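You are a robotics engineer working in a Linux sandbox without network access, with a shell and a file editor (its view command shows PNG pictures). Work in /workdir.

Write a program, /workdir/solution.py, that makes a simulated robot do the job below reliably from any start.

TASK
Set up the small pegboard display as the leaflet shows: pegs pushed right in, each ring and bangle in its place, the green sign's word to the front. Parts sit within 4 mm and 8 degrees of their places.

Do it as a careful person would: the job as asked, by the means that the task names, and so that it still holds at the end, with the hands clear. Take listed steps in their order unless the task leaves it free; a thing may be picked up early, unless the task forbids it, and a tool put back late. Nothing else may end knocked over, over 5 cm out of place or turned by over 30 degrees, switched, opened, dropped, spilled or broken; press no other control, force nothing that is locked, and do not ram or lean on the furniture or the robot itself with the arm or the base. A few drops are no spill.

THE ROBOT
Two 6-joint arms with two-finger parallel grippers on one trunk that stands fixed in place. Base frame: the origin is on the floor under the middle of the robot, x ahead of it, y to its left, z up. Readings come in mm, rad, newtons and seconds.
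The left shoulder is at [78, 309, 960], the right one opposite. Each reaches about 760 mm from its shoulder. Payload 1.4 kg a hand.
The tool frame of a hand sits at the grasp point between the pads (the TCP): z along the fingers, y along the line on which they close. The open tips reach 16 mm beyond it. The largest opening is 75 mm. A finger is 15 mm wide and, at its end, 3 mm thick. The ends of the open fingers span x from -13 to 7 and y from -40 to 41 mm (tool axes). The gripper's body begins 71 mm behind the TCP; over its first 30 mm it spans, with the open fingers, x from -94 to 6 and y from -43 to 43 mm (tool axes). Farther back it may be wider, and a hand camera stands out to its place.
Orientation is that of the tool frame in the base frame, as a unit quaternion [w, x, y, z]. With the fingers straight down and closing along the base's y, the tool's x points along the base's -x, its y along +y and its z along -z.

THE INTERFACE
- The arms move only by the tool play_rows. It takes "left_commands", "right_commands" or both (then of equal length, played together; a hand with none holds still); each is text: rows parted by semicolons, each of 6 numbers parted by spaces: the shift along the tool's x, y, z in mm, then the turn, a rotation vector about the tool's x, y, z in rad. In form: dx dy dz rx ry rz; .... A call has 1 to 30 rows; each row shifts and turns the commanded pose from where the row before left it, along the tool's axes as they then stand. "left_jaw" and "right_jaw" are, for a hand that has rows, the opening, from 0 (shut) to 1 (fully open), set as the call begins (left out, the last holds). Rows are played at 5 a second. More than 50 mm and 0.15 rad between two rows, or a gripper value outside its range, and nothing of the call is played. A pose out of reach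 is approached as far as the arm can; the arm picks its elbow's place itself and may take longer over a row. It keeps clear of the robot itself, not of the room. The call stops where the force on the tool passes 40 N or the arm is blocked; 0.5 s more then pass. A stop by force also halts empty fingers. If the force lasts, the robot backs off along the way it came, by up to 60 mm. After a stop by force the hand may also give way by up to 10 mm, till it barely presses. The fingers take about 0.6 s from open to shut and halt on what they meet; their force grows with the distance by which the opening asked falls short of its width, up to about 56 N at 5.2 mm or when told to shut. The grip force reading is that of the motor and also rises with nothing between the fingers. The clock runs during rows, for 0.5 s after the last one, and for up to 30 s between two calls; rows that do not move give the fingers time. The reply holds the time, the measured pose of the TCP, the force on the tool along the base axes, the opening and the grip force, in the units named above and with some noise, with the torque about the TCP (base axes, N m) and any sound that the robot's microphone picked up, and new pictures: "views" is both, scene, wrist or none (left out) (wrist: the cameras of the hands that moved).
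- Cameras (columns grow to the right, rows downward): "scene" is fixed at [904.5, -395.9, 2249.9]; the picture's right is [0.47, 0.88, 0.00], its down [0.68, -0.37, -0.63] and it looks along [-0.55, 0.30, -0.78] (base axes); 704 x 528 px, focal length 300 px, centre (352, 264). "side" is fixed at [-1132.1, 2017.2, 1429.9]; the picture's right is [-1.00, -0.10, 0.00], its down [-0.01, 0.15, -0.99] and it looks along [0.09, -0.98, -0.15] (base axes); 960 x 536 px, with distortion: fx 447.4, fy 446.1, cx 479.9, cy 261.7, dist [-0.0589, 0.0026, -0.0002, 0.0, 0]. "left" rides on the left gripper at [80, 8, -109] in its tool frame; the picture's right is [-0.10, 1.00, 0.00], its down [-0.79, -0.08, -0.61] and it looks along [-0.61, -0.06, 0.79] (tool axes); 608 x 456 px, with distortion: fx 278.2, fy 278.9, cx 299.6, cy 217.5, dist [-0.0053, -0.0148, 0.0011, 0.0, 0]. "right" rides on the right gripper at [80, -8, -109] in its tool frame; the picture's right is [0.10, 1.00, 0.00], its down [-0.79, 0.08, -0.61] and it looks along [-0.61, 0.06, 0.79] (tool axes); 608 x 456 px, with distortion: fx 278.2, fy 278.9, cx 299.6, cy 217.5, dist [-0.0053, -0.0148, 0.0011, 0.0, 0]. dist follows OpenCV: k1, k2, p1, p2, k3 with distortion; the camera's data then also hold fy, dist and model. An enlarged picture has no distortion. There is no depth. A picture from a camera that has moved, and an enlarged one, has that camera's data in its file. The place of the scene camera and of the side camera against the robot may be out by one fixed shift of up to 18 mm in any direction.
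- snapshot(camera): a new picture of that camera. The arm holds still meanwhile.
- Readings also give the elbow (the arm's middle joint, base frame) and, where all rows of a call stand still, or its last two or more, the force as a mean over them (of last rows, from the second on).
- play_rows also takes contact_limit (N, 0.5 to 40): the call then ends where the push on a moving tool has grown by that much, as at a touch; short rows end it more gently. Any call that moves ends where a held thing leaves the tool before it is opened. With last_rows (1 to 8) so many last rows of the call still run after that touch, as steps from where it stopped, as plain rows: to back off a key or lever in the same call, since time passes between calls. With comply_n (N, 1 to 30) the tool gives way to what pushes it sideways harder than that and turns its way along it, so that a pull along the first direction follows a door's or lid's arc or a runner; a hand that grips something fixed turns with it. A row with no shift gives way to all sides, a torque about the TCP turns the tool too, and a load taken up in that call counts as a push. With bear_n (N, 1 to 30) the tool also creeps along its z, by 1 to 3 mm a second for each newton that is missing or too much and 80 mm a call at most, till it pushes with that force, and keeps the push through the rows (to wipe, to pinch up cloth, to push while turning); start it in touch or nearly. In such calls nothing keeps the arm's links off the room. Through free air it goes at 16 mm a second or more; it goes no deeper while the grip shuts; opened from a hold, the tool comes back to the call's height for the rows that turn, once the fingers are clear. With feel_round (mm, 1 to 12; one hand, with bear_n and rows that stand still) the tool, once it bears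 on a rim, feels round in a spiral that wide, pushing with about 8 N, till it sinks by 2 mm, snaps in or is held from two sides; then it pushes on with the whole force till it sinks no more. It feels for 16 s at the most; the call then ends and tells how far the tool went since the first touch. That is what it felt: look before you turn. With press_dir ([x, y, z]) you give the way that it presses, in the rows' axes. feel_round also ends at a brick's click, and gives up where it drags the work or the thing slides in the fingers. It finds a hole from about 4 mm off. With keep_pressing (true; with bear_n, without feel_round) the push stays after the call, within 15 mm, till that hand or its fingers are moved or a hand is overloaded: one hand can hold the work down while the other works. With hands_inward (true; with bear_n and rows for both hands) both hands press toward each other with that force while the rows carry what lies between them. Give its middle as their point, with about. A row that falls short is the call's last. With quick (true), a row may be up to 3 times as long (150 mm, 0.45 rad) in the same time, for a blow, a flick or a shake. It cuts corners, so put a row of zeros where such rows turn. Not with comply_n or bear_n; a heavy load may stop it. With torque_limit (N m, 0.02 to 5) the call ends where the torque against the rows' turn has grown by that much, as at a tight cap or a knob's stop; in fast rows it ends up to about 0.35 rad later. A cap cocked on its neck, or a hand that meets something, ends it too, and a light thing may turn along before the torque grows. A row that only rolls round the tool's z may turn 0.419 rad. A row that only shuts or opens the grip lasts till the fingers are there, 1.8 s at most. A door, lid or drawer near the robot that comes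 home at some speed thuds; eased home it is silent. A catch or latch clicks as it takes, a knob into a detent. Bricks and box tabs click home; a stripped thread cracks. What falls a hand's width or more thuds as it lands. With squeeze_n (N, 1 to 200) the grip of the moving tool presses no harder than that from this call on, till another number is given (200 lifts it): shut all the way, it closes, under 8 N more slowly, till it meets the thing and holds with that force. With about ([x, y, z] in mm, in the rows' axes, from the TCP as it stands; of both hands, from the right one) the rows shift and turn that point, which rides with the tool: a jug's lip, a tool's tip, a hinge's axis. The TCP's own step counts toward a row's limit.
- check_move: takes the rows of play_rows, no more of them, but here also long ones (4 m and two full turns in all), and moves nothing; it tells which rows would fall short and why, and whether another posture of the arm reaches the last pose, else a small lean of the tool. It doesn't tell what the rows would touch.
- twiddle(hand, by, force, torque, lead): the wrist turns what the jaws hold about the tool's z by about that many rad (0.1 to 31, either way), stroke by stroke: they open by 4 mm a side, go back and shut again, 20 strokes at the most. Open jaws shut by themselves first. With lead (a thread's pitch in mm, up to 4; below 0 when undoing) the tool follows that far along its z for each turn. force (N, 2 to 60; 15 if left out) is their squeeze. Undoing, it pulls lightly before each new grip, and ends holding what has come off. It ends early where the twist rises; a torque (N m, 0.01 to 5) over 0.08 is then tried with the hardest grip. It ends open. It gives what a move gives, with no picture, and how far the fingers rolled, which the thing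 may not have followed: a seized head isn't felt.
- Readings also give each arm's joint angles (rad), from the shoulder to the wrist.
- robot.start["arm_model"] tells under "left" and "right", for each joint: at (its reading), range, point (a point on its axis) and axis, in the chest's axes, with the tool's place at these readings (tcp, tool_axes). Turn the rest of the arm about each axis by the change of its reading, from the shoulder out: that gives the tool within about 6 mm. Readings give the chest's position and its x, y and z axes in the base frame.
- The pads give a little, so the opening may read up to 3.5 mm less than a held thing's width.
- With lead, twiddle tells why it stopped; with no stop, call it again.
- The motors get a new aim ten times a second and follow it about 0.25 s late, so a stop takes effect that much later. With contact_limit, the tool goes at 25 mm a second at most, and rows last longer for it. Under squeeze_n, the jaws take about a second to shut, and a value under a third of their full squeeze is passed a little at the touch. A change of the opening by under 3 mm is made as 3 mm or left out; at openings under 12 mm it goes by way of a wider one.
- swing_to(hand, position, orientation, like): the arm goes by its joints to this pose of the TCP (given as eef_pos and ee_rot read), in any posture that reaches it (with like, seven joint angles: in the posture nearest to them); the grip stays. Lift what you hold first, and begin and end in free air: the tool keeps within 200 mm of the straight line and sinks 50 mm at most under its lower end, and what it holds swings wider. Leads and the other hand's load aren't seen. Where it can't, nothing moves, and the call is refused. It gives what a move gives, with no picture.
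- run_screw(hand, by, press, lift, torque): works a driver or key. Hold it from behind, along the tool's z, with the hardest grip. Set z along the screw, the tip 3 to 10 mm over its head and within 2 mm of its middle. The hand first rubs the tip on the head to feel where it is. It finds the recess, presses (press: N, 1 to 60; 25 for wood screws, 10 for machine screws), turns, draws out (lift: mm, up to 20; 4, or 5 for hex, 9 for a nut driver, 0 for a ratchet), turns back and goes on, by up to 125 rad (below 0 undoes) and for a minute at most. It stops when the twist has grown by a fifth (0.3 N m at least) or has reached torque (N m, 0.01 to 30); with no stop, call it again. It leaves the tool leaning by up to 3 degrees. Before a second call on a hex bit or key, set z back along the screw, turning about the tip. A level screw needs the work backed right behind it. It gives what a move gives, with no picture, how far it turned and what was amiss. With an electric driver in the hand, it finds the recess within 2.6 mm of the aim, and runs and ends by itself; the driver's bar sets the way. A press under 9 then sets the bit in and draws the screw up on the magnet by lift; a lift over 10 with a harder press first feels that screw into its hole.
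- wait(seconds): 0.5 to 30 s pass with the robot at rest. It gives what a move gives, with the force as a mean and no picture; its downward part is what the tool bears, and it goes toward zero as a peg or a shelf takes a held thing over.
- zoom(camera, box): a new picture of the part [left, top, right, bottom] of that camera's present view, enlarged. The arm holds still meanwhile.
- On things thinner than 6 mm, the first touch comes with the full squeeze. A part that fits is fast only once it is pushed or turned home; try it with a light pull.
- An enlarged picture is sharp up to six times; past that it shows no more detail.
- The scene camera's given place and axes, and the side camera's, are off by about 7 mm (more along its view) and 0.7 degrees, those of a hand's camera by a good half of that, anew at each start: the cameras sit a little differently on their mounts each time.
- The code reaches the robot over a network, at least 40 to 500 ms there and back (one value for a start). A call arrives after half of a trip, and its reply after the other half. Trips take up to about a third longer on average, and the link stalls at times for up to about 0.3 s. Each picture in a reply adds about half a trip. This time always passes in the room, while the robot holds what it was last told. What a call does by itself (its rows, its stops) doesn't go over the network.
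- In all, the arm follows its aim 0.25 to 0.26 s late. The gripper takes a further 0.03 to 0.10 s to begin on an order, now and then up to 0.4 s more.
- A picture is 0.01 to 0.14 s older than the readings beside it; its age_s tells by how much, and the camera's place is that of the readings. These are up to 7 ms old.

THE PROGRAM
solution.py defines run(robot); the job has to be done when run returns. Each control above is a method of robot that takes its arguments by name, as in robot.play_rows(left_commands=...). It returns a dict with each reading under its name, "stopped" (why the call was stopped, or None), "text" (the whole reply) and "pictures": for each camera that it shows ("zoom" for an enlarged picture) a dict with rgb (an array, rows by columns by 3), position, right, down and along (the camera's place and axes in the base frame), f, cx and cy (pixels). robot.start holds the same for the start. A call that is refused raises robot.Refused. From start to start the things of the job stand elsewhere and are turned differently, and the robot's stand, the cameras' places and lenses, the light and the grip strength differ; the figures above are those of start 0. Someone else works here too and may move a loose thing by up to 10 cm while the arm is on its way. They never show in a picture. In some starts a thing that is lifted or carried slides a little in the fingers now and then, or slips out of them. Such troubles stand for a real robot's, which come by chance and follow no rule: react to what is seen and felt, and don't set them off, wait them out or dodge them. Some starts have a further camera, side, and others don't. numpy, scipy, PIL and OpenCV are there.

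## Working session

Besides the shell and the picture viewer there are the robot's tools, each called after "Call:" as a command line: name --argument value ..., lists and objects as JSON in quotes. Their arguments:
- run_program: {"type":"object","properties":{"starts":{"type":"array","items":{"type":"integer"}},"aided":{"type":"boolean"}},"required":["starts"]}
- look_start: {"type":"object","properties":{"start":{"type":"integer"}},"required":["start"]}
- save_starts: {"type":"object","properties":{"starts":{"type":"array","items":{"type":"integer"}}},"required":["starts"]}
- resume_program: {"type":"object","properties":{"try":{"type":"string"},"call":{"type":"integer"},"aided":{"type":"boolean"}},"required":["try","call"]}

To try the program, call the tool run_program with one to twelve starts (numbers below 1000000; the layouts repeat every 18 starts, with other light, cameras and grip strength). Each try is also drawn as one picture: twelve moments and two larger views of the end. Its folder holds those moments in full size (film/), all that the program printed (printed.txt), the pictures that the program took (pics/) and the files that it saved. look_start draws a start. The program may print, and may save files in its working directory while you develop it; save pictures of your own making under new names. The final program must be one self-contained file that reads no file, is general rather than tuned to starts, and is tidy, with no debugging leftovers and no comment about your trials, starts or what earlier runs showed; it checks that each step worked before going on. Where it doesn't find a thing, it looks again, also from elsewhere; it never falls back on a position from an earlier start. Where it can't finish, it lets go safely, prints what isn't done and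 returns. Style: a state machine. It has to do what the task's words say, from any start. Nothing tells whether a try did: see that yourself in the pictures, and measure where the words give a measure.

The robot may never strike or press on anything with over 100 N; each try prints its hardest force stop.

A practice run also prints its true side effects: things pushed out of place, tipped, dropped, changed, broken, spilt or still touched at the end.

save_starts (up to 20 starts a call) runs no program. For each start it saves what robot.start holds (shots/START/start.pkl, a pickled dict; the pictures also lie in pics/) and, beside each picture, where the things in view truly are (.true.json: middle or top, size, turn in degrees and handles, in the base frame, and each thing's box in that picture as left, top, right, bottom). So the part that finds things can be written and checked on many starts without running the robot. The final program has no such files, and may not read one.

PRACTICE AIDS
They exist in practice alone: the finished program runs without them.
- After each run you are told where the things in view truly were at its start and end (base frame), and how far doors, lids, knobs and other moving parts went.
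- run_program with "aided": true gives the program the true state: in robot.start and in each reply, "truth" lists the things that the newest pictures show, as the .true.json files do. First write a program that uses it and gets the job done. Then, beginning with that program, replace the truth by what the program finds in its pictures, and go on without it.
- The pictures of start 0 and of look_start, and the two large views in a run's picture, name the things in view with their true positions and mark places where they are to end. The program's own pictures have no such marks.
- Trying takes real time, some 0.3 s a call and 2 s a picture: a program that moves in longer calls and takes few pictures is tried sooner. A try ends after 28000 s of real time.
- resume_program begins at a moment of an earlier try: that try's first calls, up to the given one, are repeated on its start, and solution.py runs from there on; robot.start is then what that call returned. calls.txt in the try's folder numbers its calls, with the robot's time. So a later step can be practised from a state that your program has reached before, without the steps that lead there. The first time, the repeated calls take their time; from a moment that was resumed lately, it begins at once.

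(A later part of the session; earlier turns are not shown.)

```bash
cd /workdir && sed -n 1,330p dev/plan.py
```

```text
from find import *
#BEGIN


# ---------------------------------------------------------------- the things on the bench

SEAT = shift(8.25, 0, 106.5)
PEG_HOLES = [(3, 0), (3, 2), (2, 4), (0, 0), (0, 2), (0, 4)]
BANGLE_HOLES = {"orange": (0, 0), "teal": (0, 2), "pink": (0, 4), "purple": (2, 4)}
LYING = turn("y", 90)
SHELF_PLACE = shift(-35.5, 45, -44)
RECESSES = [shift(0, y, 29.5) for y in (36, -36)]
RING_PLACE = shift(z=10.0)
SIGN_PLACE = shift(z=125.8)


def peg_place(hole):
    return pose(p=HOLES[hole]) @ shift(x=-30.5) @ LYING


def bangle_place(colour):
    return pose(p=HOLES[BANGLE_HOLES[colour]]) @ shift(-35.5, 0, -25) @ LYING


class Thing:
    """A part of the kit. It rides on its carrier, which is an arm or another thing, or lies on the bench."""

    def __init__(self, kind, T):
        self.kind, self.carrier, self.local = kind, None, T
        self.shape, self.colour = KINDS[kind][:2]
        self.family = "bangle" if self.shape is BANGLE else kind
        self.grip, self.seen = None, 0

    @property
    def pose(self):
        return self.local if self.carrier is None else self.carrier.pose @ self.local

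    @property
    def holder(self):
        return self.carrier if isinstance(self.carrier, Arm) else None

    def put(self, T, carrier=None):
        self.carrier, self.local = carrier, T if carrier is None else inv(carrier.pose) @ T

    def solids(self, T=None):
        T = self.pose if T is None else T
        slices = {"peg": [(0, 7.2, 39), (-35, 9, 4)], "cone": [(-14, 14, 10), (5, 11.6, 9), (19, 6.5, 5)]}
        if self.kind in slices:
            return [Can(T @ shift(z=z), (r, r, h)) for z, r, h in slices[self.kind]]
        return [(Can if isinstance(self.shape, Turned) else Box)(T, self.shape.half)]

    def balls(self, T=None):
        T = self.pose if T is None else T
        return Box(T, self.shape.half).balls(max(self.shape.half.min(), self.shape.half.max() / 7, 9.0))

    def likes(self):
        """Turns that leave the thing as it is."""
        if isinstance(self.shape, Turned):
            return np.array([turn("z", a) for a in range(0, 360, 15)])
        return np.array([FLAT, turn("z", 180)] if self.kind in ("board", "shelf") else [FLAT])


class Clutter:
    """Unknown things beside the mat: a flat-topped mound, steep-sided or sloping, over a mask of the bench."""
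    ORIGIN = np.array([100.0, -700.0])
    GRID = ground(100, 1100, -700, 700, 4.0, TABLE)

    def __init__(self, mask, height, slope):
        inside, outside = (cv2.distanceTransform(np.uint8(m), cv2.DIST_L2, 5) * 4 for m in (mask, ~mask))
        self.away, self.top, self.slope = np.minimum(outside, 1e3) - inside, TABLE + height, np.radians(slope)
        self.low, self.high = np.array([0, -2e3, 0]), np.array([2e3, 2e3, self.top])

    def distance(self, points):
        cell = np.clip(((points[..., :2] - self.ORIGIN) / 4).round().astype(int), 0, np.array(self.away.shape) - 1)
        side = self.away[cell[..., 0], cell[..., 1]] * np.sin(self.slope) + (points[..., 2] - TABLE) * np.cos(self.slope)
        return np.maximum(side, points[..., 2] - self.top)


class Bench:
    """What is known of the work place."""

    def __init__(self, things, views):
        self.things = things
        self.foot, self.board, self.shelf, self.sign = (self.all(k)[0] for k in ("foot", "board", "shelf", "sign"))
        B = self.board.pose
        self.rack = Box(moved(turn("z", yaw_of(B)), [*apply(B, [0, 0, -100])[:2], TABLE + 20]), (44, 63, 21))
        self.cradle = self.cradle_under([peg.pose for peg in self.all("peg")])
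        mat = votes(matted, Clutter.GRID, views, self.screens()) > 0.3
        for solid in self.solids(clutter=False):
            mat |= solid.distance(Clutter.GRID + 8 * UP) < (22 if solid.half.max() > 60 else 12)
        rest = cv2.morphologyEx(np.uint8(~mat), cv2.MORPH_OPEN, np.ones((4, 4), np.uint8)) > 0
        behind = Clutter.GRID[..., 0] > self.foot.pose[0, 3] + 70
        self.clutter = [Clutter(rest, 28, 90), Clutter(rest & behind, 230, 65)]

    @staticmethod
    def cradle_under(pegs):
        axis = unit(np.median([T[:3, 2] for T in pegs], 0) * [1, 1, 0])
        frame = turn("z", np.degrees(np.arctan2(axis[1], axis[0])))
        places = apply(inv(frame), [T[:3, 3] for T in pegs])
        middle = [np.median(places[:, 0]) - 4, (places[:, 1].min() + places[:, 1].max()) / 2, TABLE + 8]
        return Box(frame @ pose(p=middle), (22, max(np.ptp(places[:, 1]) / 2 + 24, 115), 8))

    def all(self, family):
        return [t for t in self.things if t.family == family]

    def riders(self, thing):
        """The thing with all that rides on it."""
        return [thing] + [r for t in self.things if t.carrier is thing for r in self.riders(t)]

    def solids(self, *without, clutter=True):
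        """All obstacles but for some things, their riders and what the hands hold."""
        skip = [r for t in list(without) + [t for t in self.things if t.holder] for r in self.riders(t)]
        found = [s for t in self.things if t not in skip for s in t.solids()]
        return found + [self.rack, self.cradle] + (self.clutter if clutter else [])

    def screens(self, *without, size=60):
        """The robot's platform and the boxes of the things from some size on, which may hide something from a camera."""
        halves = {"cone": (6.5, 6.5, 22), "peg": (10.5, 10.5, 40)}
        return TRUNK[:1] + [Box(t.pose, halves.get(t.kind, t.shape.half - 1))
                            for t in self.things if t not in without and t.shape.half.max() > size and t.family != "bangle"]


# ---------------------------------------------------------------- ways to hold the things

FINGER = np.array([(6, -71), (6, 16), (-7, 16), (-21, -10), (-40, -34), (-63, -52)], float)


def section(pitch, depth):
    """Of a leaning finger: the height over the TCP and the extent of its cut at a depth above its lowest point."""
    x, _, z = apply(hand(0, pitch), np.insert(FINGER, 1, 0, axis=1)).T
    low = int(np.argmin(z))
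    back = np.interp(z[low] + depth, z[low::-1], x[low::-1])
    front = np.interp(z[low] + depth, z[low:], x[low:])
    return z[low] + depth, max(back, x[low] - 16), front


class Grip:
    """A pose of the tool in a thing's frame, the opening to come with, the width to expect, and a cost."""

    def __init__(self, T, opening, width, cost=0.0, picks=True, places=True, squeeze=200):
        self.pose, self.opening, self.width, self.cost = T, opening, width, cost
        self.picks, self.places, self.squeeze = picks, places, squeeze


def pinch(point, heading, pitch, depth):
    """The tool pose whose pads are centred on a point and reach by the depth below it."""
    height, back, front = section(pitch, depth)
    return pose(p=point) @ turn("z", heading) @ shift(-(back + front) / 2, 0, -height) @ hand(0, pitch)


def slot_depth(pitch):
    """How deep a leaning finger goes into the foot's slot before it comes near the walls."""
    return max(d for d in np.arange(3, 10, 0.25) if np.ptp(section(pitch, d)[1:]) < 15.2)


GRIPS = {
    "foot": [Grip(pinch((8.25, y, 17), h, p, slot_depth(p)), 34, 19.3, 0.6 + abs(p - 30) / 60)
             for y in (-140.3, 140.3) for h in (0, 180) for p in (0, 15, 30, 45, 52)]
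    + [Grip(pinch((x, y, 11), h, p, 9), width + 12, width, abs(y) / 200 + abs(p - 30) / 60)
       for x, width in ((-31.8, 61.4), (40.1, 44.8)) for y in (0, -50, 50, -95, 95) for h in (-90, 90) for p in (15, 30, 45)],
    "board": [Grip(shift(0, y, 103.5) @ hand(-90, p), 50, 18, (y / 35) ** 2 + abs(p - 45) / 40)
              for y, p in [(y, p) for y in (0, 12, 24, 36) for p in (30, 40, 48, 55)] + [(24, 62), (36, 62), (46, 69)]],
    "sign": [Grip(pinch((0, y * np.sign(h), 10), h, p, 12), 48, 31.5, abs(y) / 60 + abs(p - 35) / 50)
             for y in (0, -22, -44) for h in (-90, 90) for p in (0, 20, 35, 45, 52)],
    "shelf": [Grip(pinch((0, y, 1), -90, p, 6.5), 64, 50, abs(y) / 100 + abs(p - 20) / 60, places=False)
              for y in (0, -45, 45) for p in (-15, 0, 20, 40)]
    + [Grip(shift(-8, 0, 0) @ hand(h, 90, r) @ shift(z=-8), 34, 17, abs(h) / 50, picks=False)
       for h in (0, -15, 15, -30, 30, -45, 45) for r in (-90, 90)]
    + [Grip(shift(-4, 63, 0) @ hand(h, 90, r) @ shift(z=-10), 34, 17, 1.0, picks=False)
       for h in (-75, -55, -35) for r in (-90, 90)],
    "peg": [Grip(inv(LYING) @ pinch((31.5, 0, 0), 0, p, 7), 22, 9.8, abs(p) / 25, places=False)
            for p in (-20, -10, 0, 10, 20, 30, 40)]
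    + [Grip(shift(z=-34.5) @ turn("y", a) @ shift(z=-8), 30, 18, abs(a + 22) / 50, picks=False) for a in (-10, -21, -32, -43, -54)],
    "cone": [Grip(pinch((0, 0, -14.5), 0, p, 4.5), 40, 28, abs(abs(p) - 36) / 100) for p in (-42, -39, -36, -30, -20, 15, 30, 44)]
    + [Grip(pinch((0, 0, z + 3), 0, p, 3), 34, 21 - 0.54 * z, 1.5 + z / 8, places=False, squeeze=20)
       for z, p in ((-6, 44), (-6, 50), (0, 40), (0, 47), (0, 54), (6, 44), (6, 51), (6, 58), (10, 61))],
    "ring": [Grip(pinch((0, 0, 0), 0, p, 3.2), 36, 22.7, abs(p - 25) / 40) for p in (-12, 0, 15, 25, 35, 45)],
    "bangle": [Grip(pinch((0, y, 0), 0, p, 5), 22, 6, abs(p - 15) / 50) for y in (-34, 34) for p in (-15, 0, 15, 30, 42)],
}
ABOVE = [(0, 0, 24), (0, 0, 58)]
BACK = [(30, 0, 0), (48, 0, 22)]


class Station:
    """Where a thing lies or is to go: its poses, and the shifts by which it leaves them, the nearest first.

    The empty hand leaves by the hovers: each goes back along the fingers, toward the robot, and up.
    A thing that is put in aslant also passes through a tilt."""

    def __init__(self, poses, way, hovers=ABOVE, costs=0.0, tilt=None):
        self.poses, self.way, self.hovers = np.reshape(poses, (-1, 4, 4)), np.array(way, float), hovers
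        self.costs, self.tilts = costs + np.zeros(len(self.poses)), [] if tilt is None else [tilt]

    def stops(self, tool):
        """All poses through which a tool passes, its pose at the station first."""
        return np.array([tool, *self.backed(tool)] + [T @ tool for T in [pose(p=d) for d in self.way] + self.tilts])

    def backed(self, tool):
        """Tool poses drawn back from the thing."""
        poses = np.array([tool] * len(self.hovers))
        for T, (back, near, up) in zip(poses, self.hovers):
            T[..., :3, 3] += [-near, 0, up] - back * T[..., :3, 2]
        return poses


def lying(thing, T=None):
    """The station from which a thing is picked up."""
    T = thing.pose if T is None else T
    if thing.kind == "peg":
        return Station(moved(turn("z", np.degrees(np.arctan2(T[1, 2], T[0, 2]))) @ LYING, T[:3, 3]), [20 * UP, 55 * UP])
    if thing.kind == "board":
        return Station(T @ thing.likes(), [42 * UP, 52 * UP], [(0, 0, 34), (0, 10, 50)])
    return Station(T @ thing.likes(), [20 * UP, 60 * UP])


def destination(thing, T, board):
    """The station of a thing's place T in a display whose board has the given pose."""
    front, up = -board[:3, 0], board[:3, 2]
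    if thing.kind == "board":
        tilt = T @ shift(z=-82) @ turn("x", -3) @ turn("y", -10) @ shift(z=117) @ inv(T)
        return Station(T, [38 * up, 50 * up + 25 * front], [(0, 0, 32), (10, 20, 42)], tilt=tilt)
    if thing.kind == "sign":
        tilt = T @ shift(z=-4) @ turn("y", -10) @ shift(z=22) @ inv(T)
        return Station(T, [20 * up, 28 * up + 20 * front], [(0, 0, 20), (10, 6, 30)], tilt=tilt)
    poses, costs = T @ thing.likes(), 0.0
    if thing.kind == "ring":
        return Station(poses, [26 * UP, 45 * UP], [(0, 0, 24), (0, 0, 45)])
    if thing.family == "bangle":
        poses = np.vstack([poses, poses @ turn("x", 180)])
    if thing.kind == "shelf":
        # A level hand is hard to come by, so the shelf may come down with its front edge a little higher.
        tilts, edge = np.array([0, 3, 6]), pose(board[:3, :3], T[:3, 3] - 25 * front)
        poses, costs = np.vstack([edge @ turn("y", a) @ inv(edge) @ poses for a in tilts]), np.repeat(tilts / 10, 2)
    way = {"peg": [(22, 0), (36, 14)], "shelf": [(0, 14), (14, 45)], "cone": [(0, 9), (32, 11)],
           "bangle": [(0, 9), (52, 10)]}[thing.family]
    return Station(poses, [a * front + b * up for a, b in way], BACK, costs)


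def source(bench, thing):
    """The station from which a thing is taken, and the grips for that."""
    if thing.carrier is None:
        return lying(thing), [g for g in GRIPS[thing.family] if g.picks and (g.places or len(bench.riders(thing)) == 1)]
    return destination(thing, thing.pose, bench.board.pose), [g for g in GRIPS[thing.family] if g.places]


def stretch(q):
    """Cost of a nearly straight elbow, with which small moves turn out badly."""
    return 3 * np.maximum(1.0 - q[..., 2], 0)


def rate(arm, grips, station, solids):
    """Cost of each grip (rows) at each pose of a station (columns); infinite where it cannot be used."""
    tools = station.poses[None] @ np.array([g.pose for g in grips])[:, None]
    costs = np.full(tools.shape[:2], np.inf)
    index = np.argwhere(arm.room(arm.solve(tools)) > 0.03)
    if not len(index):
        return costs
    tools = tools[tuple(index.T)]
    stops = station.stops(tools)
    q = arm.solve(stops)
    room = arm.room(q).min(0)
    screens = TRUNK[:1] + [solid for solid in solids if type(solid) is Box and solid.half.max() > 115]
    blind = hidden((stops[1] @ arm.mount)[:, :3, 3], station.poses[index[:, 1], :3, 3] + [-15, 0, 8], screens)
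    good = (room > 0.02) & (np.abs(q - q[0]).max((0, 2)) < 0.75)
    for opening in {g.opening for g in grips}:
        chosen = good & (np.array([g.opening for g in grips])[index[:, 0]] == opening)
        if chosen.any():
            free = arm.clearance(q[:, chosen], solids, opening, np.zeros((0, 4)))
            tight = 2.5 / np.maximum(free[0] + 1.5, 0.1) + 4 / np.maximum(free[1:].min(0) + 1.5, 0.1)
            cost = 0.08 / room[chosen] + tight + 0.15 * np.abs(q[0, chosen, 5]) + stretch(q[0, chosen]) + blind[chosen]
            costs[tuple(index[chosen].T)] = np.where(free.min(0) > 0.5, cost, np.inf)
    return costs + station.costs + np.array([g.cost for g in grips])[:, None]


# ---------------------------------------------------------------- from hand to hand

def ball_gap(a, r, b, s):
    """Least distance between two sets of spheres (..., n, 3)."""
    square = (a ** 2).sum(-1)[..., None] + (b ** 2).sum(-1)[..., None, :] - 2 * a @ np.swapaxes(b, -1, -2)
    return (np.sqrt(np.maximum(square, 0)) - r[:, None] - s).min((-1, -2))


def hands_gap(gap, other_gap, other):
    """Least distance between two hands with these openings; other is the second one's pose in the first one's frame."""
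    a, b = hand_balls(gap), hand_balls(other_gap)
    return ball_gap(a[:, :3], a[:, 3], apply(other, b[:, :3]), b[:, 3])


def easy_postures(arm):
    """Joint angles with much room that have the tool over the middle of the bench."""
    q = np.random.default_rng(0).uniform(LOW + 0.25, HIGH - 0.25, (600000, 6)) * [0.6, 1, 1, 1, 1, 1]
    p = np.vstack([forward(arm.base, part)[:, :3, 3].copy() for part in np.split(q, 60)])
    q = q[np.all((p > [250, -170, 860]) & (p < [480, 170, 1080]), 1)]
    return q[arm.room(q) > 0.2]


def meeting(giver, first, second, thing, solids):
    """The best way for the other hand to take a thing by the second grip: cost, the giver's posture, the grip's pose."""
    taker, best = giver.other, (np.inf, None, None)
    mine, theirs = hand_balls(first.opening), hand_balls(second.opening)
    postures = giver.postures
    tools = forward(giver.base, postures)
    for like in thing.likes()[::2 if thing.kind == "peg" else 1]:
        rel = inv(first.pose) @ like @ second.pose
        moments = [(first.width, second.opening, rel @ shift(z=-d)) for d in (0, 12, 25, 55)]
        moments += [(first.opening, second.width, shift(z=d) @ rel) for d in (0, 12, 25, 55)]
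        apart = min(hands_gap(*moment) for moment in moments)
        if apart < 2.5:
            continue
        stops = np.array([tools @ rel, tools @ rel @ shift(z=-55)])
        q = taker.solve(stops)
        room = np.minimum(taker.room(q).min(0), giver.room(giver.solve(tools @ shift(z=-55))))
        cost = 0.15 / np.maximum(room, 1e-3) + 8 / apart + (tools[:, 2, 3] - 860) / 300 + np.abs(tools[:, 0, 3] - 380) / 300
        order = np.argsort(cost)[:150]
        order = order[(room[order] > 0.1) & (cost[order] < best[0])]
        if not len(order):
            continue
        load = thing.balls(inv(first.pose))
        free = np.minimum(giver.clearance(postures[order], solids, first.opening, load),
                          taker.clearance(q[:, order], solids, second.opening, load[:0]).min(0))
        a, r = arm_balls(giver.base, postures[order], mine)
        b, s = arm_balls(taker.base, q[0, order], theirs)
        free = np.minimum(free, np.minimum(ball_gap(a[:, :10], r[:10], b, s), ball_gap(a, r, b[:, :10], s[:10])) - 15)
        if np.any(free > 22):
            k = order[np.argmax(free > 22)]
            best = (cost[k], postures[k], like @ second.pose)
    return best


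# ---------------------------------------------------------------- planning a transfer
```

```bash
cd /workdir && sed -n 330,560p dev/plan.py
```

```text
# ---------------------------------------------------------------- planning a transfer

class Transfer:
    """Ways to bring a thing to a station: directly, from hand to hand, or by setting it down in between.

    The solids are those of the moment; later are those that will be there when it goes on from a rest."""

    def __init__(self, bench, arms, thing, goal, later=None):
        self.bench, self.arms, self.thing, self.goal = bench, arms, thing, goal
        self.solids = bench.solids(thing)
        self.later = self.solids if later is None else later
        self.known = {}

    def placing(self, arm, grips):
        return np.where([[g.places] for g in grips], rate(arm, grips, self.goal, self.later), np.inf)

    def handing(self, arm, grip):
        """The best handover to a grip that places the thing: cost, the giver's posture, the taker's grip."""
        seconds = [g for g in GRIPS[self.thing.family] if not g.picks]
        if arm not in self.known:
            self.known[arm] = self.placing(arm.other, seconds).min(1) if seconds else []
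        costs, best = self.known[arm], (np.inf, None, None)
        for k in np.argsort(costs):
            if costs[k] + 1.5 < best[0]:
                cost, posture, T = meeting(arm, grip, seconds[k], self.thing, self.later)
                if cost + costs[k] < best[0]:
                    best = (cost + costs[k], posture, Grip(T, seconds[k].opening, seconds[k].width))
        return best

    def onward(self, arm, grips, spent):
        """Cost of finishing from each grip without setting the thing down; hopeless ones are left out."""
        costs = self.placing(arm, grips).min(1)
        for k in np.argsort(spent):
            if np.isinf(costs[k]) and spent[k] + 3 < np.min(spent + costs):
                costs[k] = self.handing(arm, grips[k])[0] + 1
        return costs

    def rests(self, keep_out=None):
        """A station of free places to set the thing down, each with the cost of going on from there."""
        thing, bench = self.thing, self.bench
        spots = free_spots(thing, self.solids + self.later + (keep_out or []), bench.foot.pose)
        if not spots:
            raise Trouble("there is no free place for the %s" % thing.kind)
        stations = [lying(thing, T) for T in spots]
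        station = Station([s.poses for s in stations], stations[0].way, stations[0].hovers)
        grips, costs = [g for g in GRIPS[thing.family] if g.picks], np.full(len(spots), np.inf)
        for arm in self.arms:
            picks = rate(arm, grips, station, self.later).reshape(len(grips), len(spots), -1).min(2)
            costs = np.minimum(costs, (picks + np.minimum(self.onward(arm, grips, picks.min(1)), 12)[:, None]).min(0))
        station.costs += np.repeat(costs, len(stations[0].poses))
        return station

    def pick(self, rests=None):
        """The best first grip: cost, arm, grip and the number of the thing's pose; toward rests if they are given."""
        (start, grips), best = source(self.bench, self.thing), (np.inf, None, None, None)
        for arm in self.arms:
            picks = rate(arm, grips, start, self.solids)
            spent = picks.min(1)
            if np.isinf(spent.min()):
                continue
            costs = spent + (self.onward(arm, grips, spent) if rests is None else rate(arm, grips, rests, self.solids).min(1))
            k = int(np.argmin(costs))
            if costs[k] < best[0]:
                best = (costs[k], arm, grips[k], int(picks[k].argmin()))
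        return best


def free_spots(thing, solids, foot):
    """Poses on the free mat, spread over the part of the bench that the arms reach."""
    way, height = KINDS[thing.kind][3][0]
    height = 9.0 if thing.kind == "peg" else height
    yaws = {"sign": (90, 65, 115, 0, 180), "shelf": (90, 45, 135, 0), "peg": (0,)}.get(thing.kind, (0,))
    grid = ground(230, 720, -460, 480, 14.0, TABLE + height).reshape(-1, 3)
    spots = []
    for yaw in yaws:
        balls = thing.balls(turn("z", yaw) @ way)
        free = least_distance(grid[:, None] + balls[:, :3], balls[:, 3], solids)
        ahead = Box(foot @ shift(x=-160), (110, 130, 100)).distance(grid) < 0
        cost = np.where(free > 9, 40 / np.maximum(free, 1) + ahead + np.linalg.norm(grid - thing.pose[:3, 3], axis=1) / 500, np.inf)
        for _ in range(40 // len(yaws)):
            k = int(np.argmin(cost))
            if np.isinf(cost[k]):
                break
            spots.append(moved(turn("z", yaw) @ way, grid[k]))
            cost[np.linalg.norm(grid - grid[k], axis=1) < 40] = np.inf
    return spots


# ---------------------------------------------------------------- where the foot has to stand

RIM = np.array([(x, y, 0) for x in np.linspace(-62.5, 62.5, 9) for y in np.linspace(-150, 150, 21)
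                if abs(x) > 62 or abs(y) > 149])


def spot_of(T):
    return np.array([T[0, 3], T[1, 3], yaw_of(T)])


def standing(spots):
    """Poses of the foot at spots (x, y, yaw in degrees)."""
    x, y, a = np.moveaxis(np.asarray(spots, float), -1, 0)
    c, s, o = np.cos(np.radians(a)), np.sin(np.radians(a)), 0 * a
    return np.stack([c, -s, o, x, s, c, o, y, o, o, o + 1, o + TABLE + 17, o, o, o, o + 1], -1).reshape(a.shape + (4, 4))


def sweep(a, b):
    """Spots on the straight way from a to b, both included."""
    return np.linspace(a, b, int(max(np.linalg.norm((b - a)[:2]) / 8, abs(b[2] - a[2]) / 3)) + 2)


def display(bench, F):
    """The things in the leaflet's order, each with its place when the foot stands at F."""
    B = F @ SEAT
    return ([(bench.board, B)] + [(peg, B @ peg_place(hole)) for peg, hole in zip(bench.all("peg"), PEG_HOLES)]
            + [(bench.shelf, B @ SHELF_PLACE)]
            + [(cone, B @ SHELF_PLACE @ T) for cone, T in zip(bench.all("cone"), RECESSES)]
            + [(t, B @ bangle_place(t.kind)) for t in bench.all("bangle")] + [(bench.sign, B @ SIGN_PLACE)])


def board_grips(bench, arm):
    """The grips by which the board can be lifted from its rack."""
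    costs = rate(arm, GRIPS["board"], lying(bench.board), []).min(1)
    return [g for g, cost in zip(GRIPS["board"], costs) if np.isfinite(cost)]


def awkwardness(bench, arms, F):
    """The highest cost of mounting any of the parts when the foot stands at F."""
    solids, worst = bench.foot.solids(F) + [bench.rack, bench.cradle] + bench.clutter, 0.0
    for thing, T in display(bench, F):
        grips = board_grips(bench, arms[0]) if thing is bench.board else [g for g in GRIPS[thing.family] if g.places]
        station = destination(thing, T, F @ SEAT)
        worst = max(worst, min(rate(arm, grips, station, solids).min() for arm in arms))
        solids += thing.solids(T)
        if np.isinf(worst):
            break
    return worst


def reach_costs(bench, arms, spots):
    """For many spots of the foot: how near sign, board, cone and shelf are to the limits of the arms' reach."""
    total = np.zeros(len(spots))
    for thing, T, grips, users in ((bench.sign, SEAT @ SIGN_PLACE, GRIPS["sign"], arms[:1]),
                                   (bench.board, SEAT, board_grips(bench, arms[0]), arms[:1]),
                                   (bench.all("cone")[0], SEAT @ SHELF_PLACE @ RECESSES[1], GRIPS["cone"][:2], arms[:1]),
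                                   (bench.shelf, SEAT @ SHELF_PLACE, [g for g in GRIPS["shelf"] if g.places], arms)):
        station, left = destination(thing, T, SEAT), np.isfinite(total)
        tools = station.poses[None] @ np.array([g.pose for g in grips])[:, None]
        stops = standing(spots[left])[:, None, None, None] @ station.stops(tools)[[0, 1, -2, -1]]
        costs = []
        for arm in users:
            q = arm.solve(stops)
            room = slack(q - arm.offset).min(1) - 0.04
            cost = 0.12 / np.abs(room) + stretch(q[:, 0]) + station.costs + np.array([[g.cost] for g in grips])
            costs.append(np.where(room > 0, cost, np.inf).min((1, 2), initial=np.inf))
        total[left] += np.min(costs, 0)
    return total


def in_the_way(bench, gaps, margin, moved_off):
    """Cost of clearing each of many ways of the foot; gaps tells their distances from a list of solids."""
    fixed = gaps([bench.rack, bench.cradle] + bench.clutter[:1] + bench.board.solids())
    cost = np.where(fixed > margin - 4, 6 / np.maximum(fixed, 1), np.inf)
    blockers = {}
    for thing in bench.things:
        if thing.kind not in ("foot", "board") and thing not in moved_off:
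            gap = gaps(thing.solids())
            blockers[thing] = gap < margin
            cost += np.where(gap < margin, {"sign": 2.5, "shelf": 2.0, "peg": 4.0}.get(thing.kind, 1.2), 0.3 * (gap < 20))
    return cost, blockers


def slide_gaps(start, goals):
    """Gives the least distances of straight slides from the start to each goal from some solids."""
    spots = start + (goals - start)[:, None] * np.linspace(0.15, 1, 7)[:, None]
    T = standing(spots)
    points = (RIM @ np.swapaxes(T[..., :3, :3], -1, -2) + T[..., None, :3, 3] - 11 * UP).reshape(len(goals), -1, 3)
    return lambda solids: least_distance(points, np.zeros(points.shape[1]), solids)


def foot_plan(bench, arms):
    """Spots through which to slide the foot, and the things that have to be moved off first."""
    here = spot_of(bench.foot.pose)
    corners, blocking = [here], []
    if abs(here[2]) > 75:
        centres = np.array([(x, y, here[2]) for x in np.arange(500, 650, 6.0) for y in here[1] + np.arange(-150, 151, 10.0)])
        middles, slides = standing(centres)[:, None, :3, 3] - 11 * UP, slide_gaps(here, centres)
        cost, blockers = in_the_way(bench, lambda solids: np.minimum(slides(solids), np.min(
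            [s.distance(middles)[:, 0] for s in solids], 0) - np.hypot(62.5, 150)), 12, [])
        cost += np.linalg.norm(centres[:, :2] - here[:2], axis=1) / 150 + np.abs(centres[:, 0] - 560) / 60
        k = int(np.argmin(cost))
        if np.isinf(cost[k]):
            raise Trouble("there is no room to turn the foot round")
        blocking = [t for t in blockers if blockers[t][k]]
        corners += [centres[k], np.r_[centres[k, :2], 20.0]]
    start = corners[-1]
    goals = np.array([(x, y, a) for x in np.arange(460, 650, 8.0) for y in start[1] + np.arange(-120, 121, 15.0)
                      for a in np.arange(-4, 37, 4.0)])
    cost = reach_costs(bench, arms, goals) + np.linalg.norm((goals - start) / [150, 150, 60], axis=1)
    goals, cost = goals[np.isfinite(cost)], cost[np.isfinite(cost)]
    extra, blockers = in_the_way(bench, slide_gaps(start, goals), 10, blocking)
    best = (np.inf, None)
    for k in np.argsort(cost + extra)[:40]:
        if cost[k] + extra[k] + 1.4 < best[0]:
            best = min(best, (cost[k] + extra[k] + awkwardness(bench, arms, standing(goals[k])), k), key=lambda b: b[0])
    if best[1] is None:
        raise Trouble("there is no place for the foot at which the arms reach all of the display")
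    return corners + [goals[best[1]]], blocking + [t for t in blockers if blockers[t][best[1]]]


def stroke(bench, arms, way):
    """The arm and grip that slide the foot farthest along a way of spots, and how many of the spots that takes."""
    solids, grips, feet = bench.solids(bench.foot), GRIPS["foot"], standing(way)
    best = (np.inf, None, None, 0)
    for arm in arms:
        starts = rate(arm, grips, Station(feet[0], [0 * UP]), solids)[:, 0]
        for grip, cost in zip(grips, starts):
            if np.isinf(cost):
                continue
            tools = feet @ grip.pose
            q = arm.solve(np.array([tools, shift(z=26) @ tools]))
            room = arm.room(q).min(0)
            good = (room > 0.04) & (arm.clearance(q, solids, grip.opening).min(0) > 4)
            good[1:] &= np.abs(np.diff(q[0], axis=0)).max(1) < 0.25
            n = int(np.argmin(np.r_[good, False]))
            if n > 1:
                cost += 0.08 / room[:n].min() + (2 + 5 * (1 - n / len(way))) * (n < len(way))
                best = min(best, (cost, arm, grip, n), key=lambda b: b[0])
    return best[1:]
```

```bash
cd /workdir && cat dev/see.py dev/find.py
```

```text
from cal import *
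#BEGIN


# ---------------------------------------------------------------- shapes of the parts

def circle(centre, u, v, radius, n):
    """Points and tangents of a circle in the plane of the unit vectors u and v."""
    a = (np.arange(n) + 0.5)[:, None] * 2 * np.pi / n
    return centre + radius * (np.cos(a) * u + np.sin(a) * v), np.cos(a) * v - np.sin(a) * u


class Block:
    """A box about its middle, less some boxes (middle, half size) and bores (middle, axis, radius, half length)."""

    def __init__(self, size, cuts=(), bores=(), spacing=4.0):
        self.half, self.bores = np.array(size) / 2, bores
        self.cuts = [(np.array(c, float), np.array(h, float)) for c, h in cuts]
        points, tangents = [], []
        for middle, half in [(np.zeros(3), self.half)] + self.cuts:
            low, high = np.maximum(middle - half, -self.half), np.minimum(middle + half, self.half)
            for k, (along, u, v) in enumerate(np.roll(np.eye(3), -k, 0) for k in range(3)):
                n = max(3, int((high - low)[k] / spacing))
                line = (low[k] + (high - low)[k] * (np.arange(n) + 0.5) / n)[:, None] * along
                for corner in (a * u + b * v for a in (low, high) for b in (low, high)):
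                    around = sum(self.inside(line + corner + 0.2 * (a * u + b * v)) * 1 for a in (-1, 1) for b in (-1, 1))
                    points.append((line + corner)[around % 2 == 1])
                    tangents.append(np.tile(along, (len(points[-1]), 1)))
        for middle, axis, radius, length in bores:
            along, u, v = np.roll(np.eye(3), -axis, 0)
            for end in (-1, 1):
                if abs(middle[axis] + end * length) >= self.half[axis]:
                    centre = np.array(middle) * (1 - along) + end * along * self.half
                    for found, part in zip((points, tangents), circle(centre, u, v, radius, 12 + int(radius))):
                        found.append(part)
        self.points, self.tangents = np.vstack(points), np.vstack(tangents)

    def inside(self, p):
        solid = np.all(np.abs(p) < self.half, -1)
        for middle, half in self.cuts:
            solid &= np.any(np.abs(p - middle) > half, -1)
        candidates = p[solid]
        kept = np.ones(len(candidates), bool)
        for middle, axis, radius, length in self.bores:
            d = (candidates - middle) ** 2
            kept &= (d[:, axis] > length ** 2) | (d.sum(1) - d[:, axis] > radius ** 2)
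        solid[solid] = kept
        return solid

    def edges(self, eye):
        return self.points, self.tangents, np.ones(len(self.points), bool)


class Turned:
    """A body turned about z, from its outline of (radius, z) with z rising; it may have a bore."""

    def __init__(self, outline, bore=0.0, creases=()):
        self.r, self.z = np.array(outline, float).T
        self.bore, self.half = bore, np.array([self.r.max(), self.r.max(), self.z.max()])
        rims = list(outline) + ([(bore, self.z[0]), (bore, self.z[-1])] if bore else [])
        circles = [circle([0, 0, z], np.eye(3)[0], np.eye(3)[1], r, min(int(4 + 4 * r), 28 + int(r))) for r, z in rims]
        self.points, self.tangents = (np.vstack(part) for part in zip(*circles))
        self.sharp = np.concatenate([[k in creases or k >= len(outline)] * len(c[0]) for k, c in enumerate(circles)])

    def inside(self, p):
        r = np.hypot(p[..., 0], p[..., 1])
        return (r < np.interp(p[..., 2], self.z, self.r, 0, 0)) & (r > self.bore)

    def edges(self, eye):
        z = np.arange(self.z[0] + 0.4, self.z[-1], 1.5)
        r = np.interp(z, self.z, self.r)
        slope = (np.interp(z + 0.05, self.z, self.r) - r) / 0.05
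        c = (r - slope * (z - eye[2])) / max(np.hypot(eye[0], eye[1]), 1e-6)
        z, r, slope, c = (np.tile(v[np.abs(c) < 1], 2) for v in (z, r, slope, c))
        a = np.arctan2(eye[1], eye[0]) + np.arccos(c) * np.repeat([-1, 1], len(c) // 2)
        points = np.c_[r * np.cos(a), r * np.sin(a), z]
        tangents = unit(np.c_[slope * np.cos(a), slope * np.sin(a), np.ones(len(a))])
        return np.vstack([self.points, points]), np.vstack([self.tangents, tangents]), np.r_[self.sharp, z > 1e9]


HOLES = {(row, column): np.array([0.0, 90.0 - 45 * column, 82.5 - 45 * row]) for row in range(4) for column in range(5)}
FOOT = Block((125, 300, 34), [((8.25, 0, 17), (9.4, 130.7, 28))], spacing=5.0)
BOARD = Block((18, 260, 235), bores=[(h, 0, 5.0, 10) for h in HOLES.values()], spacing=4.0)
SHELF = Block((50, 140, 17), [((0, y, -8.5), (30, 7.7, 7)) for y in (-45, 45)],
              [((0, y, 8.5), 2, 15.8, 3) for y in (-36, 36)], 3.0)
SIGN = Block((31.5, 140, 44.6), [((0, 0, -22.3), (9.8, 80, 14))], spacing=3.0)
PEG = Turned([(6.3, -39), (9, -36), (9, -32), (7, -30.2), (7, 21.3), (4.9, 21.5), (4.9, 37.4), (3.6, 38.8)], 0, (0, 1, 2))
CONE = Turned([(12.6, -24), (14, -22.6), (14, -13), (4.5, 22), (1.2, 24)], 0, (0,))
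RING = Turned([(10.6, -4.5), (11.4, -2.2), (11.4, 2.2), (10.6, 4.5)], 9.0, (3, 0))
RINGED = Turned([(12.6, -24), (14, -22.6), (14, -13), (9, 5.4), (10.6, 5.5), (11.4, 7.8), (11.4, 12.2), (10.6, 14.5),
                 (9, 14.55), (6.5, 14.6), (4.5, 22), (1.2, 24)], 0, (0, 4, 7, 8))
BANGLE = Turned([(34, -8), (35.7, -4.3), (36.8, -1.2), (36.8, 1.2), (35.7, 4.3), (34, 8)], 31.3, (0, 5))


# ---------------------------------------------------------------- fitting a shape to pictures

def tint(rgb):
    """Brightness, redness and blueness, as logarithms."""
    r, g, b = np.moveaxis(np.log(np.asarray(rgb, np.float32) + 8), -1, 0)
    return np.stack([(r + g + b) / 3, r - g, b - g], -1)


# Hue and its tolerance in degrees, least and greatest saturation, against the grey of the mat.
COLOURS = {"foot": (-58, 14, 0.36, 0.8), "board": (-60, 22, 0.09, 0.27), "peg": (-51, 9, 0.36, 0.85),
           "pine": (-63, 12, 0.25, 0.7), "shelf": (-39, 12, 0.2, 0.55), "cone": (146, 18, 0.22, 2.0),
           "gold": (-62, 14, 0.15, 0.8), "orange": (-61, 12, 0.55, 3.0), "pink": (22, 16, 0.25, 3.0),
           "purple": (58, 16, 0.3, 3.0), "teal": (-175, 16, 0.3, 3.0), "green": (-148, 18, 0.15, 2.0)}


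def likeness(tints, colour):
    """How well tints match a colour, from 0 to 1; None stands for any colour."""
    if colour is None:
        return np.ones(tints.shape[:-1])
    hue, tolerance, least, most = COLOURS[colour]
    off = wrap(np.arctan2(tints[..., 2], tints[..., 1]) - np.radians(hue)) / np.radians(tolerance)
    saturation = np.maximum(np.hypot(tints[..., 1], tints[..., 2]), 1e-3)
    return 1 / (1 + off ** 4) / (1 + (least / saturation) ** 8) / (1 + (saturation / most) ** 8)


def balance(views):
    """Takes each camera's grey from the mat."""
    grid = ground(220, 700, -350, 250, 6, TABLE)
    for arm in {v.arm for v in views}:
        tints = np.vstack([tint(v.sample(v.rgb, grid))[v.sample(v.open, grid) > 250] for v in views if v.arm is arm])
        bins, counts = np.unique((tints[:, 1:] / 0.04).round(), axis=0, return_counts=True)
        arm.grey = np.median(tints[np.abs(tints[:, 1:] - 0.04 * bins[counts.argmax()]).max(1) < 0.06], 0)


def hidden(eye, points, boxes):
    return np.any([box.hides(eye, points) for box in boxes] + [np.zeros(len(points), bool)], 0)


def outline(shape, T, view, boxes):
    """Visible edge points of a shape: places, pixels, normals in the picture, and whether they bound the shape."""
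    eye = apply(inv(T), view.eye)
    points, tangents, sharp = shape.edges(eye)
    world = apply(T, points)
    pixels = view.project(world)
    keep = np.all((pixels > 3) & (pixels < view.size - 4), 1) & ~hidden(view.eye, world, boxes)
    keep[keep] = view.open[tuple(pixels[keep].astype(int).T[::-1])] > 0
    back = unit(eye - points)
    keep &= np.linalg.norm(np.cross(back, tangents), axis=1) > 0.25
    points, tangents, sharp, back = points[keep], tangents[keep], sharp[keep], back[keep]
    across = unit(np.cross(back, tangents))
    steps = np.geomspace(0.4, 2 * shape.half.max(), 16)[:, None, None]
    front = np.array([shape.inside(points + s * 0.2 * across + steps * back).any(0) for s in (-1, 1)])
    behind = np.array([shape.inside(points + s * 0.2 * across - np.r_[0 * steps[:1], steps] * back).any(0) for s in (-1, 1)])
    body = front | behind
    bound = body[0] != body[1]
    keep = bound | (sharp & ~front.all(0) & body[0])
    across *= np.where(body[1] & bound, -1, 1)[:, None]
    points, across, tangents = points[keep], across[keep], tangents[keep]
    pixels = view.project(apply(T, points))
    along = unit(view.project(apply(T, points + 0.1 * tangents)) - pixels)
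    normals = along[:, ::-1] * [1, -1]
    normals *= np.sign((normals * (view.project(apply(T, points + 0.1 * across)) - pixels)).sum(1))[:, None]
    return points, pixels, normals, bound[keep]


def edge_candidates(view, colour, pixels, normals, bound, reach):
    """The edges on each normal within the reach: offsets (px), strengths, and how well they suit the colour."""
    step = max(0.7, reach / 28)
    s = np.arange(-int(reach / step) - 4, int(reach / step) + 5) * step
    image = view.blurred(step * 0.7)
    lines = 0
    for side in (-1.2 * step, 0, 1.2 * step):
        at = ((pixels + side * normals[:, ::-1] * [1, -1])[:, None] + s[:, None] * normals[:, None]).astype(np.float32)
        lines = lines + cv2.remap(image, at[..., 0], at[..., 1], cv2.INTER_LINEAR, borderMode=cv2.BORDER_REPLICATE) / 3
    change = np.linalg.norm(lines[:, 2:] - lines[:, :-2], axis=-1)
    like = np.maximum(likeness(tint(lines) - view.arm.grey, colour), 0.7 * (colour == "board") * (lines.min(-1) > 215))
    peak, before, after = change[:, 3:-3], change[:, 2:-4], change[:, 4:-2]
    offsets = s[4:-4] + step * 0.5 * (before - after) / np.minimum(before + after - 2 * peak, -1e-6) * (peak >= before) * (peak > after)
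    inner, outer = np.maximum(like[:, :-8], like[:, 2:-6]), like[:, 8:]
    if colour == "cone":
        # The glossy cone mirrors the room along its outline and shows its own colour only farther in.
        deep = (0.6 * pixels + 0.4 * pixels.mean(0))[None].astype(np.float32)
        deep = tint(cv2.remap(image, deep[..., 0], deep[..., 1], cv2.INTER_LINEAR)) - view.arm.grey
        inner = np.maximum(inner, 0.8 * np.percentile(likeness(deep, colour), 75))
    belongs = np.where(bound[:, None], 0.3 * inner + 0.7 * np.clip(inner - outer, 0, 1), 0.6 * np.maximum(inner, outer))
    contrast = peak / (lines[:, 4:-4].mean(-1) + 40)
    return offsets, contrast ** 2 / (contrast ** 2 + 0.07 ** 2) * (peak >= before) * (peak > after), belongs + 0.03


class Fit:
    """A fitted pose, how many points of its outline were in view, and the shares of them that the pictures bear out:
    by an edge of the thing's colour (support), and by any edge at all."""

    def __init__(self, T, seen, support, edges):
        self.pose, self.seen, self.support, self.edges = T, seen, support, edges
        self.merit = 0.4 * support + 0.6 * edges


def fit(shape, colour, start, views, freedom, reach=6.0, boxes=(), frame=None, blind=False):
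    """Moves a shape from its starting pose until its edges lie on those of the pictures; a blind fit takes any edge.

    freedom: standard deviations (mm, degrees) of the pose along and about the axes of the frame.
    A seventh unknown lets the whole outline swell or shrink, as bright parts of a picture spill over dark ones."""
    frame = start if frame is None else frame
    prior = np.diag(1 / np.r_[freedom[:3], np.radians(freedom[3:]), 0.4] ** 2)
    axes, T, total = frame[:3, :3], start, np.zeros(6)
    for search in (reach, reach / 2, min(reach / 4, 1.5), 0.0):
        pivot = apply(T @ inv(start), frame[:3, 3])
        rows, candidates = [], []
        for view in views:
            points, pixels, normals, bound = outline(shape, T, view, boxes)
            if len(points) < 5:
                continue
            world = apply(T, points)
            slope = np.stack([((view.project(world + 0.1 * a) - pixels) * normals).sum(1) / 0.1 for a in np.eye(3)], 1)
            scale = np.median(np.linalg.norm(slope, axis=1))
            grain = max(0.8, 0.14 * scale)
            wide = max(search * scale, 4 * grain)
            offsets, edge, belongs = edge_candidates(view, colour, pixels, normals, bound, wide)
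            plain, suited = edge * np.where(bound, 0.33, 0.6)[:, None], edge * belongs
            best = np.argsort(-(plain if blind else suited + 0.01 * edge), 1)[:, :5]
            rows.append(np.c_[slope @ axes, np.cross(world - pivot, slope) @ axes, bound] / grain)
            candidates.append([np.take_along_axis(values, best, 1) for values in (offsets / grain, plain, suited)]
                              + [np.full((len(points), 1), wide / grain)])
        if not rows:
            return Fit(start, 0, 0.0, 0.0)
        J = np.vstack(rows)
        offsets, plain, suited, wide = (np.vstack(part) for part in zip(*candidates))
        step = np.zeros(7)
        for narrow in np.geomspace(0.5, 0.18, 10):
            sigma = np.maximum(wide * narrow, 0.9)
            weight = (plain if blind else suited) * np.exp(-0.5 * ((offsets - (J @ step)[:, None]) / sigma) ** 2)
            share = weight / (weight.sum(1, keepdims=True) + 0.12)
            w = share.sum(1) / sigma[:, 0] ** 2 / 4
            aim = (share * offsets).sum(1) / (share.sum(1) + 1e-9)
            step = np.linalg.solve(J.T @ (J * w[:, None]) + prior, J.T @ (w * aim) - prior @ np.r_[total, 0])
        total += step[:6]
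        T = pose(rot(axes @ step[3:6]), pivot + axes @ step[:3]) @ pose(p=-pivot) @ T
    near = np.abs(offsets - (J @ step)[:, None]) < 2
    return Fit(T, len(J), *(float(np.mean((strength * near).max(1) > 0.2)) for strength in (suited, plain)))


def careful_fit(shape, colour, start, views, freedom, reach, boxes, frame, variants):
    """A fit that, unless it is beyond doubt, is weighed against blind ones and against those from varied poses."""
    def fitted(T, search, blind=False):
        return fit(shape, colour, T, views, freedom, search, boxes, T @ inv(start) @ frame, blind)

    def worth(f):
        moves = np.linalg.norm(f.pose[:3, 3] - start[:3, 3])
        return f.merit + 0.03 * (f is first) - 0.03 * min(moves / reach, 2) - (f.seen < 0.6 * first.seen)

    first = fitted(start, reach)
    if first.merit > 0.93 or not first.seen:
        return first
    rivals = [first, fitted(start, 2.0, True), fitted(first.pose, 1.0, True), fitted(start, reach, True)]
    best = max(rivals, key=worth)
    if best.merit < 0.93:
        rivals += [fitted(T, 4.0, first.support < 0.6) for T in variants(best.pose)]
    return max(rivals, key=worth)
from see import *
#BEGIN


# ---------------------------------------------------------------- finding the parts

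FLAT = np.eye(4)
# Shape, colour, period of the turn about the vertical in degrees, and the ways it may lie: (orientation, height).
KINDS = {"foot": (FOOT, "foot", 180, [(FLAT, 17.0)]),
         "board": (BOARD, "board", 180, [(FLAT, 125.0)]),
         "shelf": (SHELF, "shelf", 180, [(FLAT, 8.5)]),
         "sign": (SIGN, "green", 180, [(FLAT, 22.3)]),
         "peg": (PEG, "peg", 360, [(turn("y", 90), 19.0)]),
         "cone": (CONE, "cone", 0, [(FLAT, 24.0)]),
         "ring": (RING, "gold", 0, [(FLAT, 4.5)])}
KINDS.update({colour: (BANGLE, colour, 0, [(FLAT, 8.0)]) for colour in ("orange", "teal", "pink", "purple")})
COUNTS = {"peg": 6, "cone": 2, "ring": 2}
BENCH = (160, 860, -480, 520)
CELL = 2.0


def votes(picture, grid, views, boxes=(), steep=2):
    """Mean, over the views that see them, of a picture's values at the points of a grid."""
    total, weights = 0.0, 0.0
    for view in views:
        weight = (view.sample(view.open, grid) > 250) * np.abs(unit(grid - view.eye)[..., 2]) ** steep
        if len(boxes):
            weight[weight > 0] *= ~hidden(view.eye, grid[weight > 0], boxes)
        if weight.any():
            total, weights = total + weight * view.sample(picture(view), grid), weights + weight
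    return (total / (weights + 0.012 * len(views)) + 0 * grid[..., 0]).astype(np.float32)


def coloured(colour):
    return lambda view: likeness(tint(view.blurred(0.5)) - view.arm.grey, colour).astype(np.float32)


def holed(view):
    """Dark spots on the board's colour."""
    image = view.blurred(1.0)
    closed = cv2.morphologyEx(image, cv2.MORPH_CLOSE, np.ones((17, 17), np.uint8))
    around = cv2.erode(likeness(tint(closed) - view.arm.grey, "board"), np.ones((9, 9), np.uint8))
    return (np.clip((tint(closed) - tint(image))[..., 0] / 0.3, 0, 1) * around).astype(np.float32)


def stencil(shape, T):
    """Weights that score a shape's outline from above: positive on it, negative round it."""
    n = int((np.linalg.norm(shape.half) + 10) / CELL)
    grid = ground(-n * CELL, n * CELL + 1, -n * CELL, n * CELL + 1, CELL, 0)
    body = np.any([shape.inside(apply(inv(T), grid + z * UP)) for z in (-0.7 * shape.half.min(), 0, 3)], 0)
    away = cv2.distanceTransform(np.uint8(~body), cv2.DIST_L2, 3) * CELL
    rim = (away > 2.5) & (away < 9)
    return (body / body.sum() - rim / rim.sum()).astype(np.float32)


def peaks(scores, poses, grid, count, half):
    """The best poses by a stack of score maps, one map for each orientation."""
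    best, which, found = scores.max(0), scores.argmax(0), []
    for _ in range(count):
        at = np.unravel_index(best.argmax(), best.shape)
        found.append((float(best[at]), moved(poses[which[at]], grid[at] * [1, 1, 0])))
        best[Box(found[-1][1], half).distance(grid + found[-1][1][2, 3] * UP) < 12] = -1
    return found


def guesses(kind, views, area, count, boxes=()):
    """Rough poses of things of a kind within an area of the bench, with their scores."""
    shape, colour, period, ways = KINDS[kind]
    grid = ground(*area, CELL, 0)
    scores, poses = [], []
    for way, height in ways:
        turns = [shift(z=TABLE + height) @ turn("z", yaw) @ way for yaw in np.arange(-period / 2, period / 2 + 1e-6, 4)]
        if kind == "board":
            heights = {hole[2] for hole in HOLES.values()}
            maps = [votes(holed, grid + (TABLE + height + z) * UP, views, boxes, 0) for z in heights]
            vote = sum(cv2.GaussianBlur(cv2.dilate(m, np.ones((3, 3))), (0, 0), 2) for m in maps) / len(maps)
            for T in turns:
                steps = [(T[:3, :3] @ HOLES[0, column])[:2] / CELL for column in range(5)]
                scores.append(sum(np.roll(vote, step.round().astype(int), (0, 1)) for step in steps) / 5)
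        else:
            level = TABLE + height + {"foot": 12, "sign": 16, "cone": -18}.get(kind, 1)
            vote = votes(coloured(colour), grid + level * UP, views, boxes)
            scores += [cv2.filter2D(vote, -1, stencil(shape, pose(T[:3, :3])), borderType=cv2.BORDER_CONSTANT) for T in turns]
        poses += turns
    taken = np.any([box.distance(grid + (TABLE + 12) * UP) < 6 + shape.half.min() for box in boxes], 0)
    return peaks(np.array(scores) - taken, poses, grid, count, shape.half)


def resting_play(kind, T, reach, level=True):
    """How freely a thing on the bench may shift and turn in a fit, and the frame for that."""
    lift, lean = (1.0, 0.5) if level else (8.0, 2.0)
    if kind == "board":
        return [reach, reach, max(lift, 2), lean, 5.0, 5.0], T
    return [reach, reach, lift, lean, lean, 5.0], pose(p=T[:3, 3])


def refine(kind, T, views, boxes=(), reach=6.0, level=True):
    """Fits a thing that lies on the bench, from a rough pose."""
    play, frame = resting_play(kind, T, reach, level)
    return fit(*KINDS[kind][:2], T, views, play, reach, boxes, frame)


def find(kind, views, area=BENCH, count=1, boxes=(), level=True):
    """Fits of the things of a kind that the views show in an area, the most trustworthy first."""
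    shape, fits = KINDS[kind][0], []
    for score, T in guesses(kind, views, area, count + 6, boxes):
        if score < 0.2 or len(fits) > count + 1 - sum(f.support > 0.8 for f in fits) // count:
            break
        starts = [T]
        if kind in ("foot", "peg"):
            starts.append(moved(turn("z", 180) @ pose(T[:3, :3]), T[:3, 3]))
        if kind in ("sign", "shelf"):
            starts += [T @ shift(y=y) for y in (-10, 10)]
        if kind == "board":
            T = T @ shift(x=9 * np.sign(sum(T[:3, 0] @ (T[:3, 3] - v.eye) for v in views)))
            starts = [T @ shift(y=y) @ turn("y", lean) for y in (-45, 0, 45) for lean in (-3, 3)]
        best = max((refine(kind, S, views, boxes, 6.0 if level else 10.0, level) for S in starts), key=lambda f: f.support)
        best.score = score
        if not level or abs(best.pose[2, 3] - T[2, 3]) < 6:
            fits.append(best)
    fits.sort(key=lambda f: -f.support - f.score)
    return [f for n, f in enumerate(fits)
            if all(np.linalg.norm(f.pose[:3, 3] - g.pose[:3, 3]) > shape.half.min() + 8 for g in fits[:n])]


def reframe(M, views):
    """Moves the whole calibrated frame."""
    for arm in {v.arm for v in views}:
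        arm.base = M @ arm.base
    for view in views:
        view.place()


def lettering(T, side, views, boxes):
    """Contrast of the print on one face of the sign; an unseen face gets a value between blank and printed."""
    y, z = np.meshgrid(np.arange(-58.0, 59), np.arange(-9.0, 13))
    face = apply(T, np.stack([0 * y + side * SIGN.half[0], y, z], -1))
    total, weights = 0.027 * 0.005, 0.005
    for view in views:
        back = view.eye - face.mean((0, 1))
        detail = side * (back @ T[:3, 0]) / (back @ back) * view.f[0]
        seen = (view.sample(view.open, face) > 250) & ~hidden(view.eye, face.reshape(-1, 3), boxes).reshape(y.shape)
        if detail > 0.1 and seen.mean() > 0.6:
            light = tint(view.sample(view.rgb, face))[..., 0]
            marks = cv2.GaussianBlur(light - cv2.blur(light, (15, 1)), (0, 0), 1.3)
            total, weights = total + detail ** 2 * marks[seen].std(), weights + detail ** 2
    return total / weights


def level_by(things):
    """The move of the frame that puts fitted things (kind, pose) at their heights over a level bench."""
    points = np.array([T[:3, 3] for _, T in things])
    middle = points.mean(0)
    rows = np.c_[np.ones(len(points)), points[:, 1] - middle[1], middle[0] - points[:, 0]]
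    short = TABLE + np.array([KINDS[kind][3][0][1] for kind, _ in things]) - points[:, 2]
    rise, *tilt = least_squares(lambda x: rows @ x - short, np.zeros(3), loss="cauchy", f_scale=0.7).x
    return pose(rot(np.r_[tilt, 0]), middle + rise * UP) @ pose(p=-middle)


def inventory(views):
    """Levels the calibrated frame and finds the kit: a list of (kind, pose)."""
    feet = find("foot", views, level=False)
    if not feet:
        return []
    F = feet[0].pose
    reframe(shift(*F[:2, 3], TABLE + 17) @ turn("z", yaw_of(F)) @ inv(F), views)
    things, boxes = [], []
    for kind in KINDS:
        for found in find(kind, views, BENCH, COUNTS.get(kind, 1), boxes)[:COUNTS.get(kind, 1)]:
            if found.support > 0.45:
                things.append((kind, found.pose))
                boxes += [Box(found.pose, KINDS[kind][0].half)] * (kind in ("foot", "board"))

    def refined(level):
        return [(kind, refine(kind, T, views, boxes * (kind not in ("foot", "board")), 3.0, level).pose) for kind, T in things]

    M = level_by([thing for thing in refined(False) if thing[0] != "board"])
    reframe(M, views)
    things, boxes = [(kind, M @ T) for kind, T in things], [Box(M @ box.pose, box.half) for box in boxes]
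    return [(kind, faced(T, views, boxes) if kind == "sign" else T) for kind, T in refined(True)]


def faced(T, views, boxes):
    """The pose of the sign, turned so that its word is on the front face."""
    return T @ turn("z", 180) if lettering(T, 1, views, boxes) > lettering(T, -1, views, boxes) else T


def matted(view):
    tints = tint(view.blurred(1.0)) - view.arm.grey
    return np.float32((np.hypot(tints[..., 1], tints[..., 2]) < 0.075) & (tints[..., 0] < 0.22))
```

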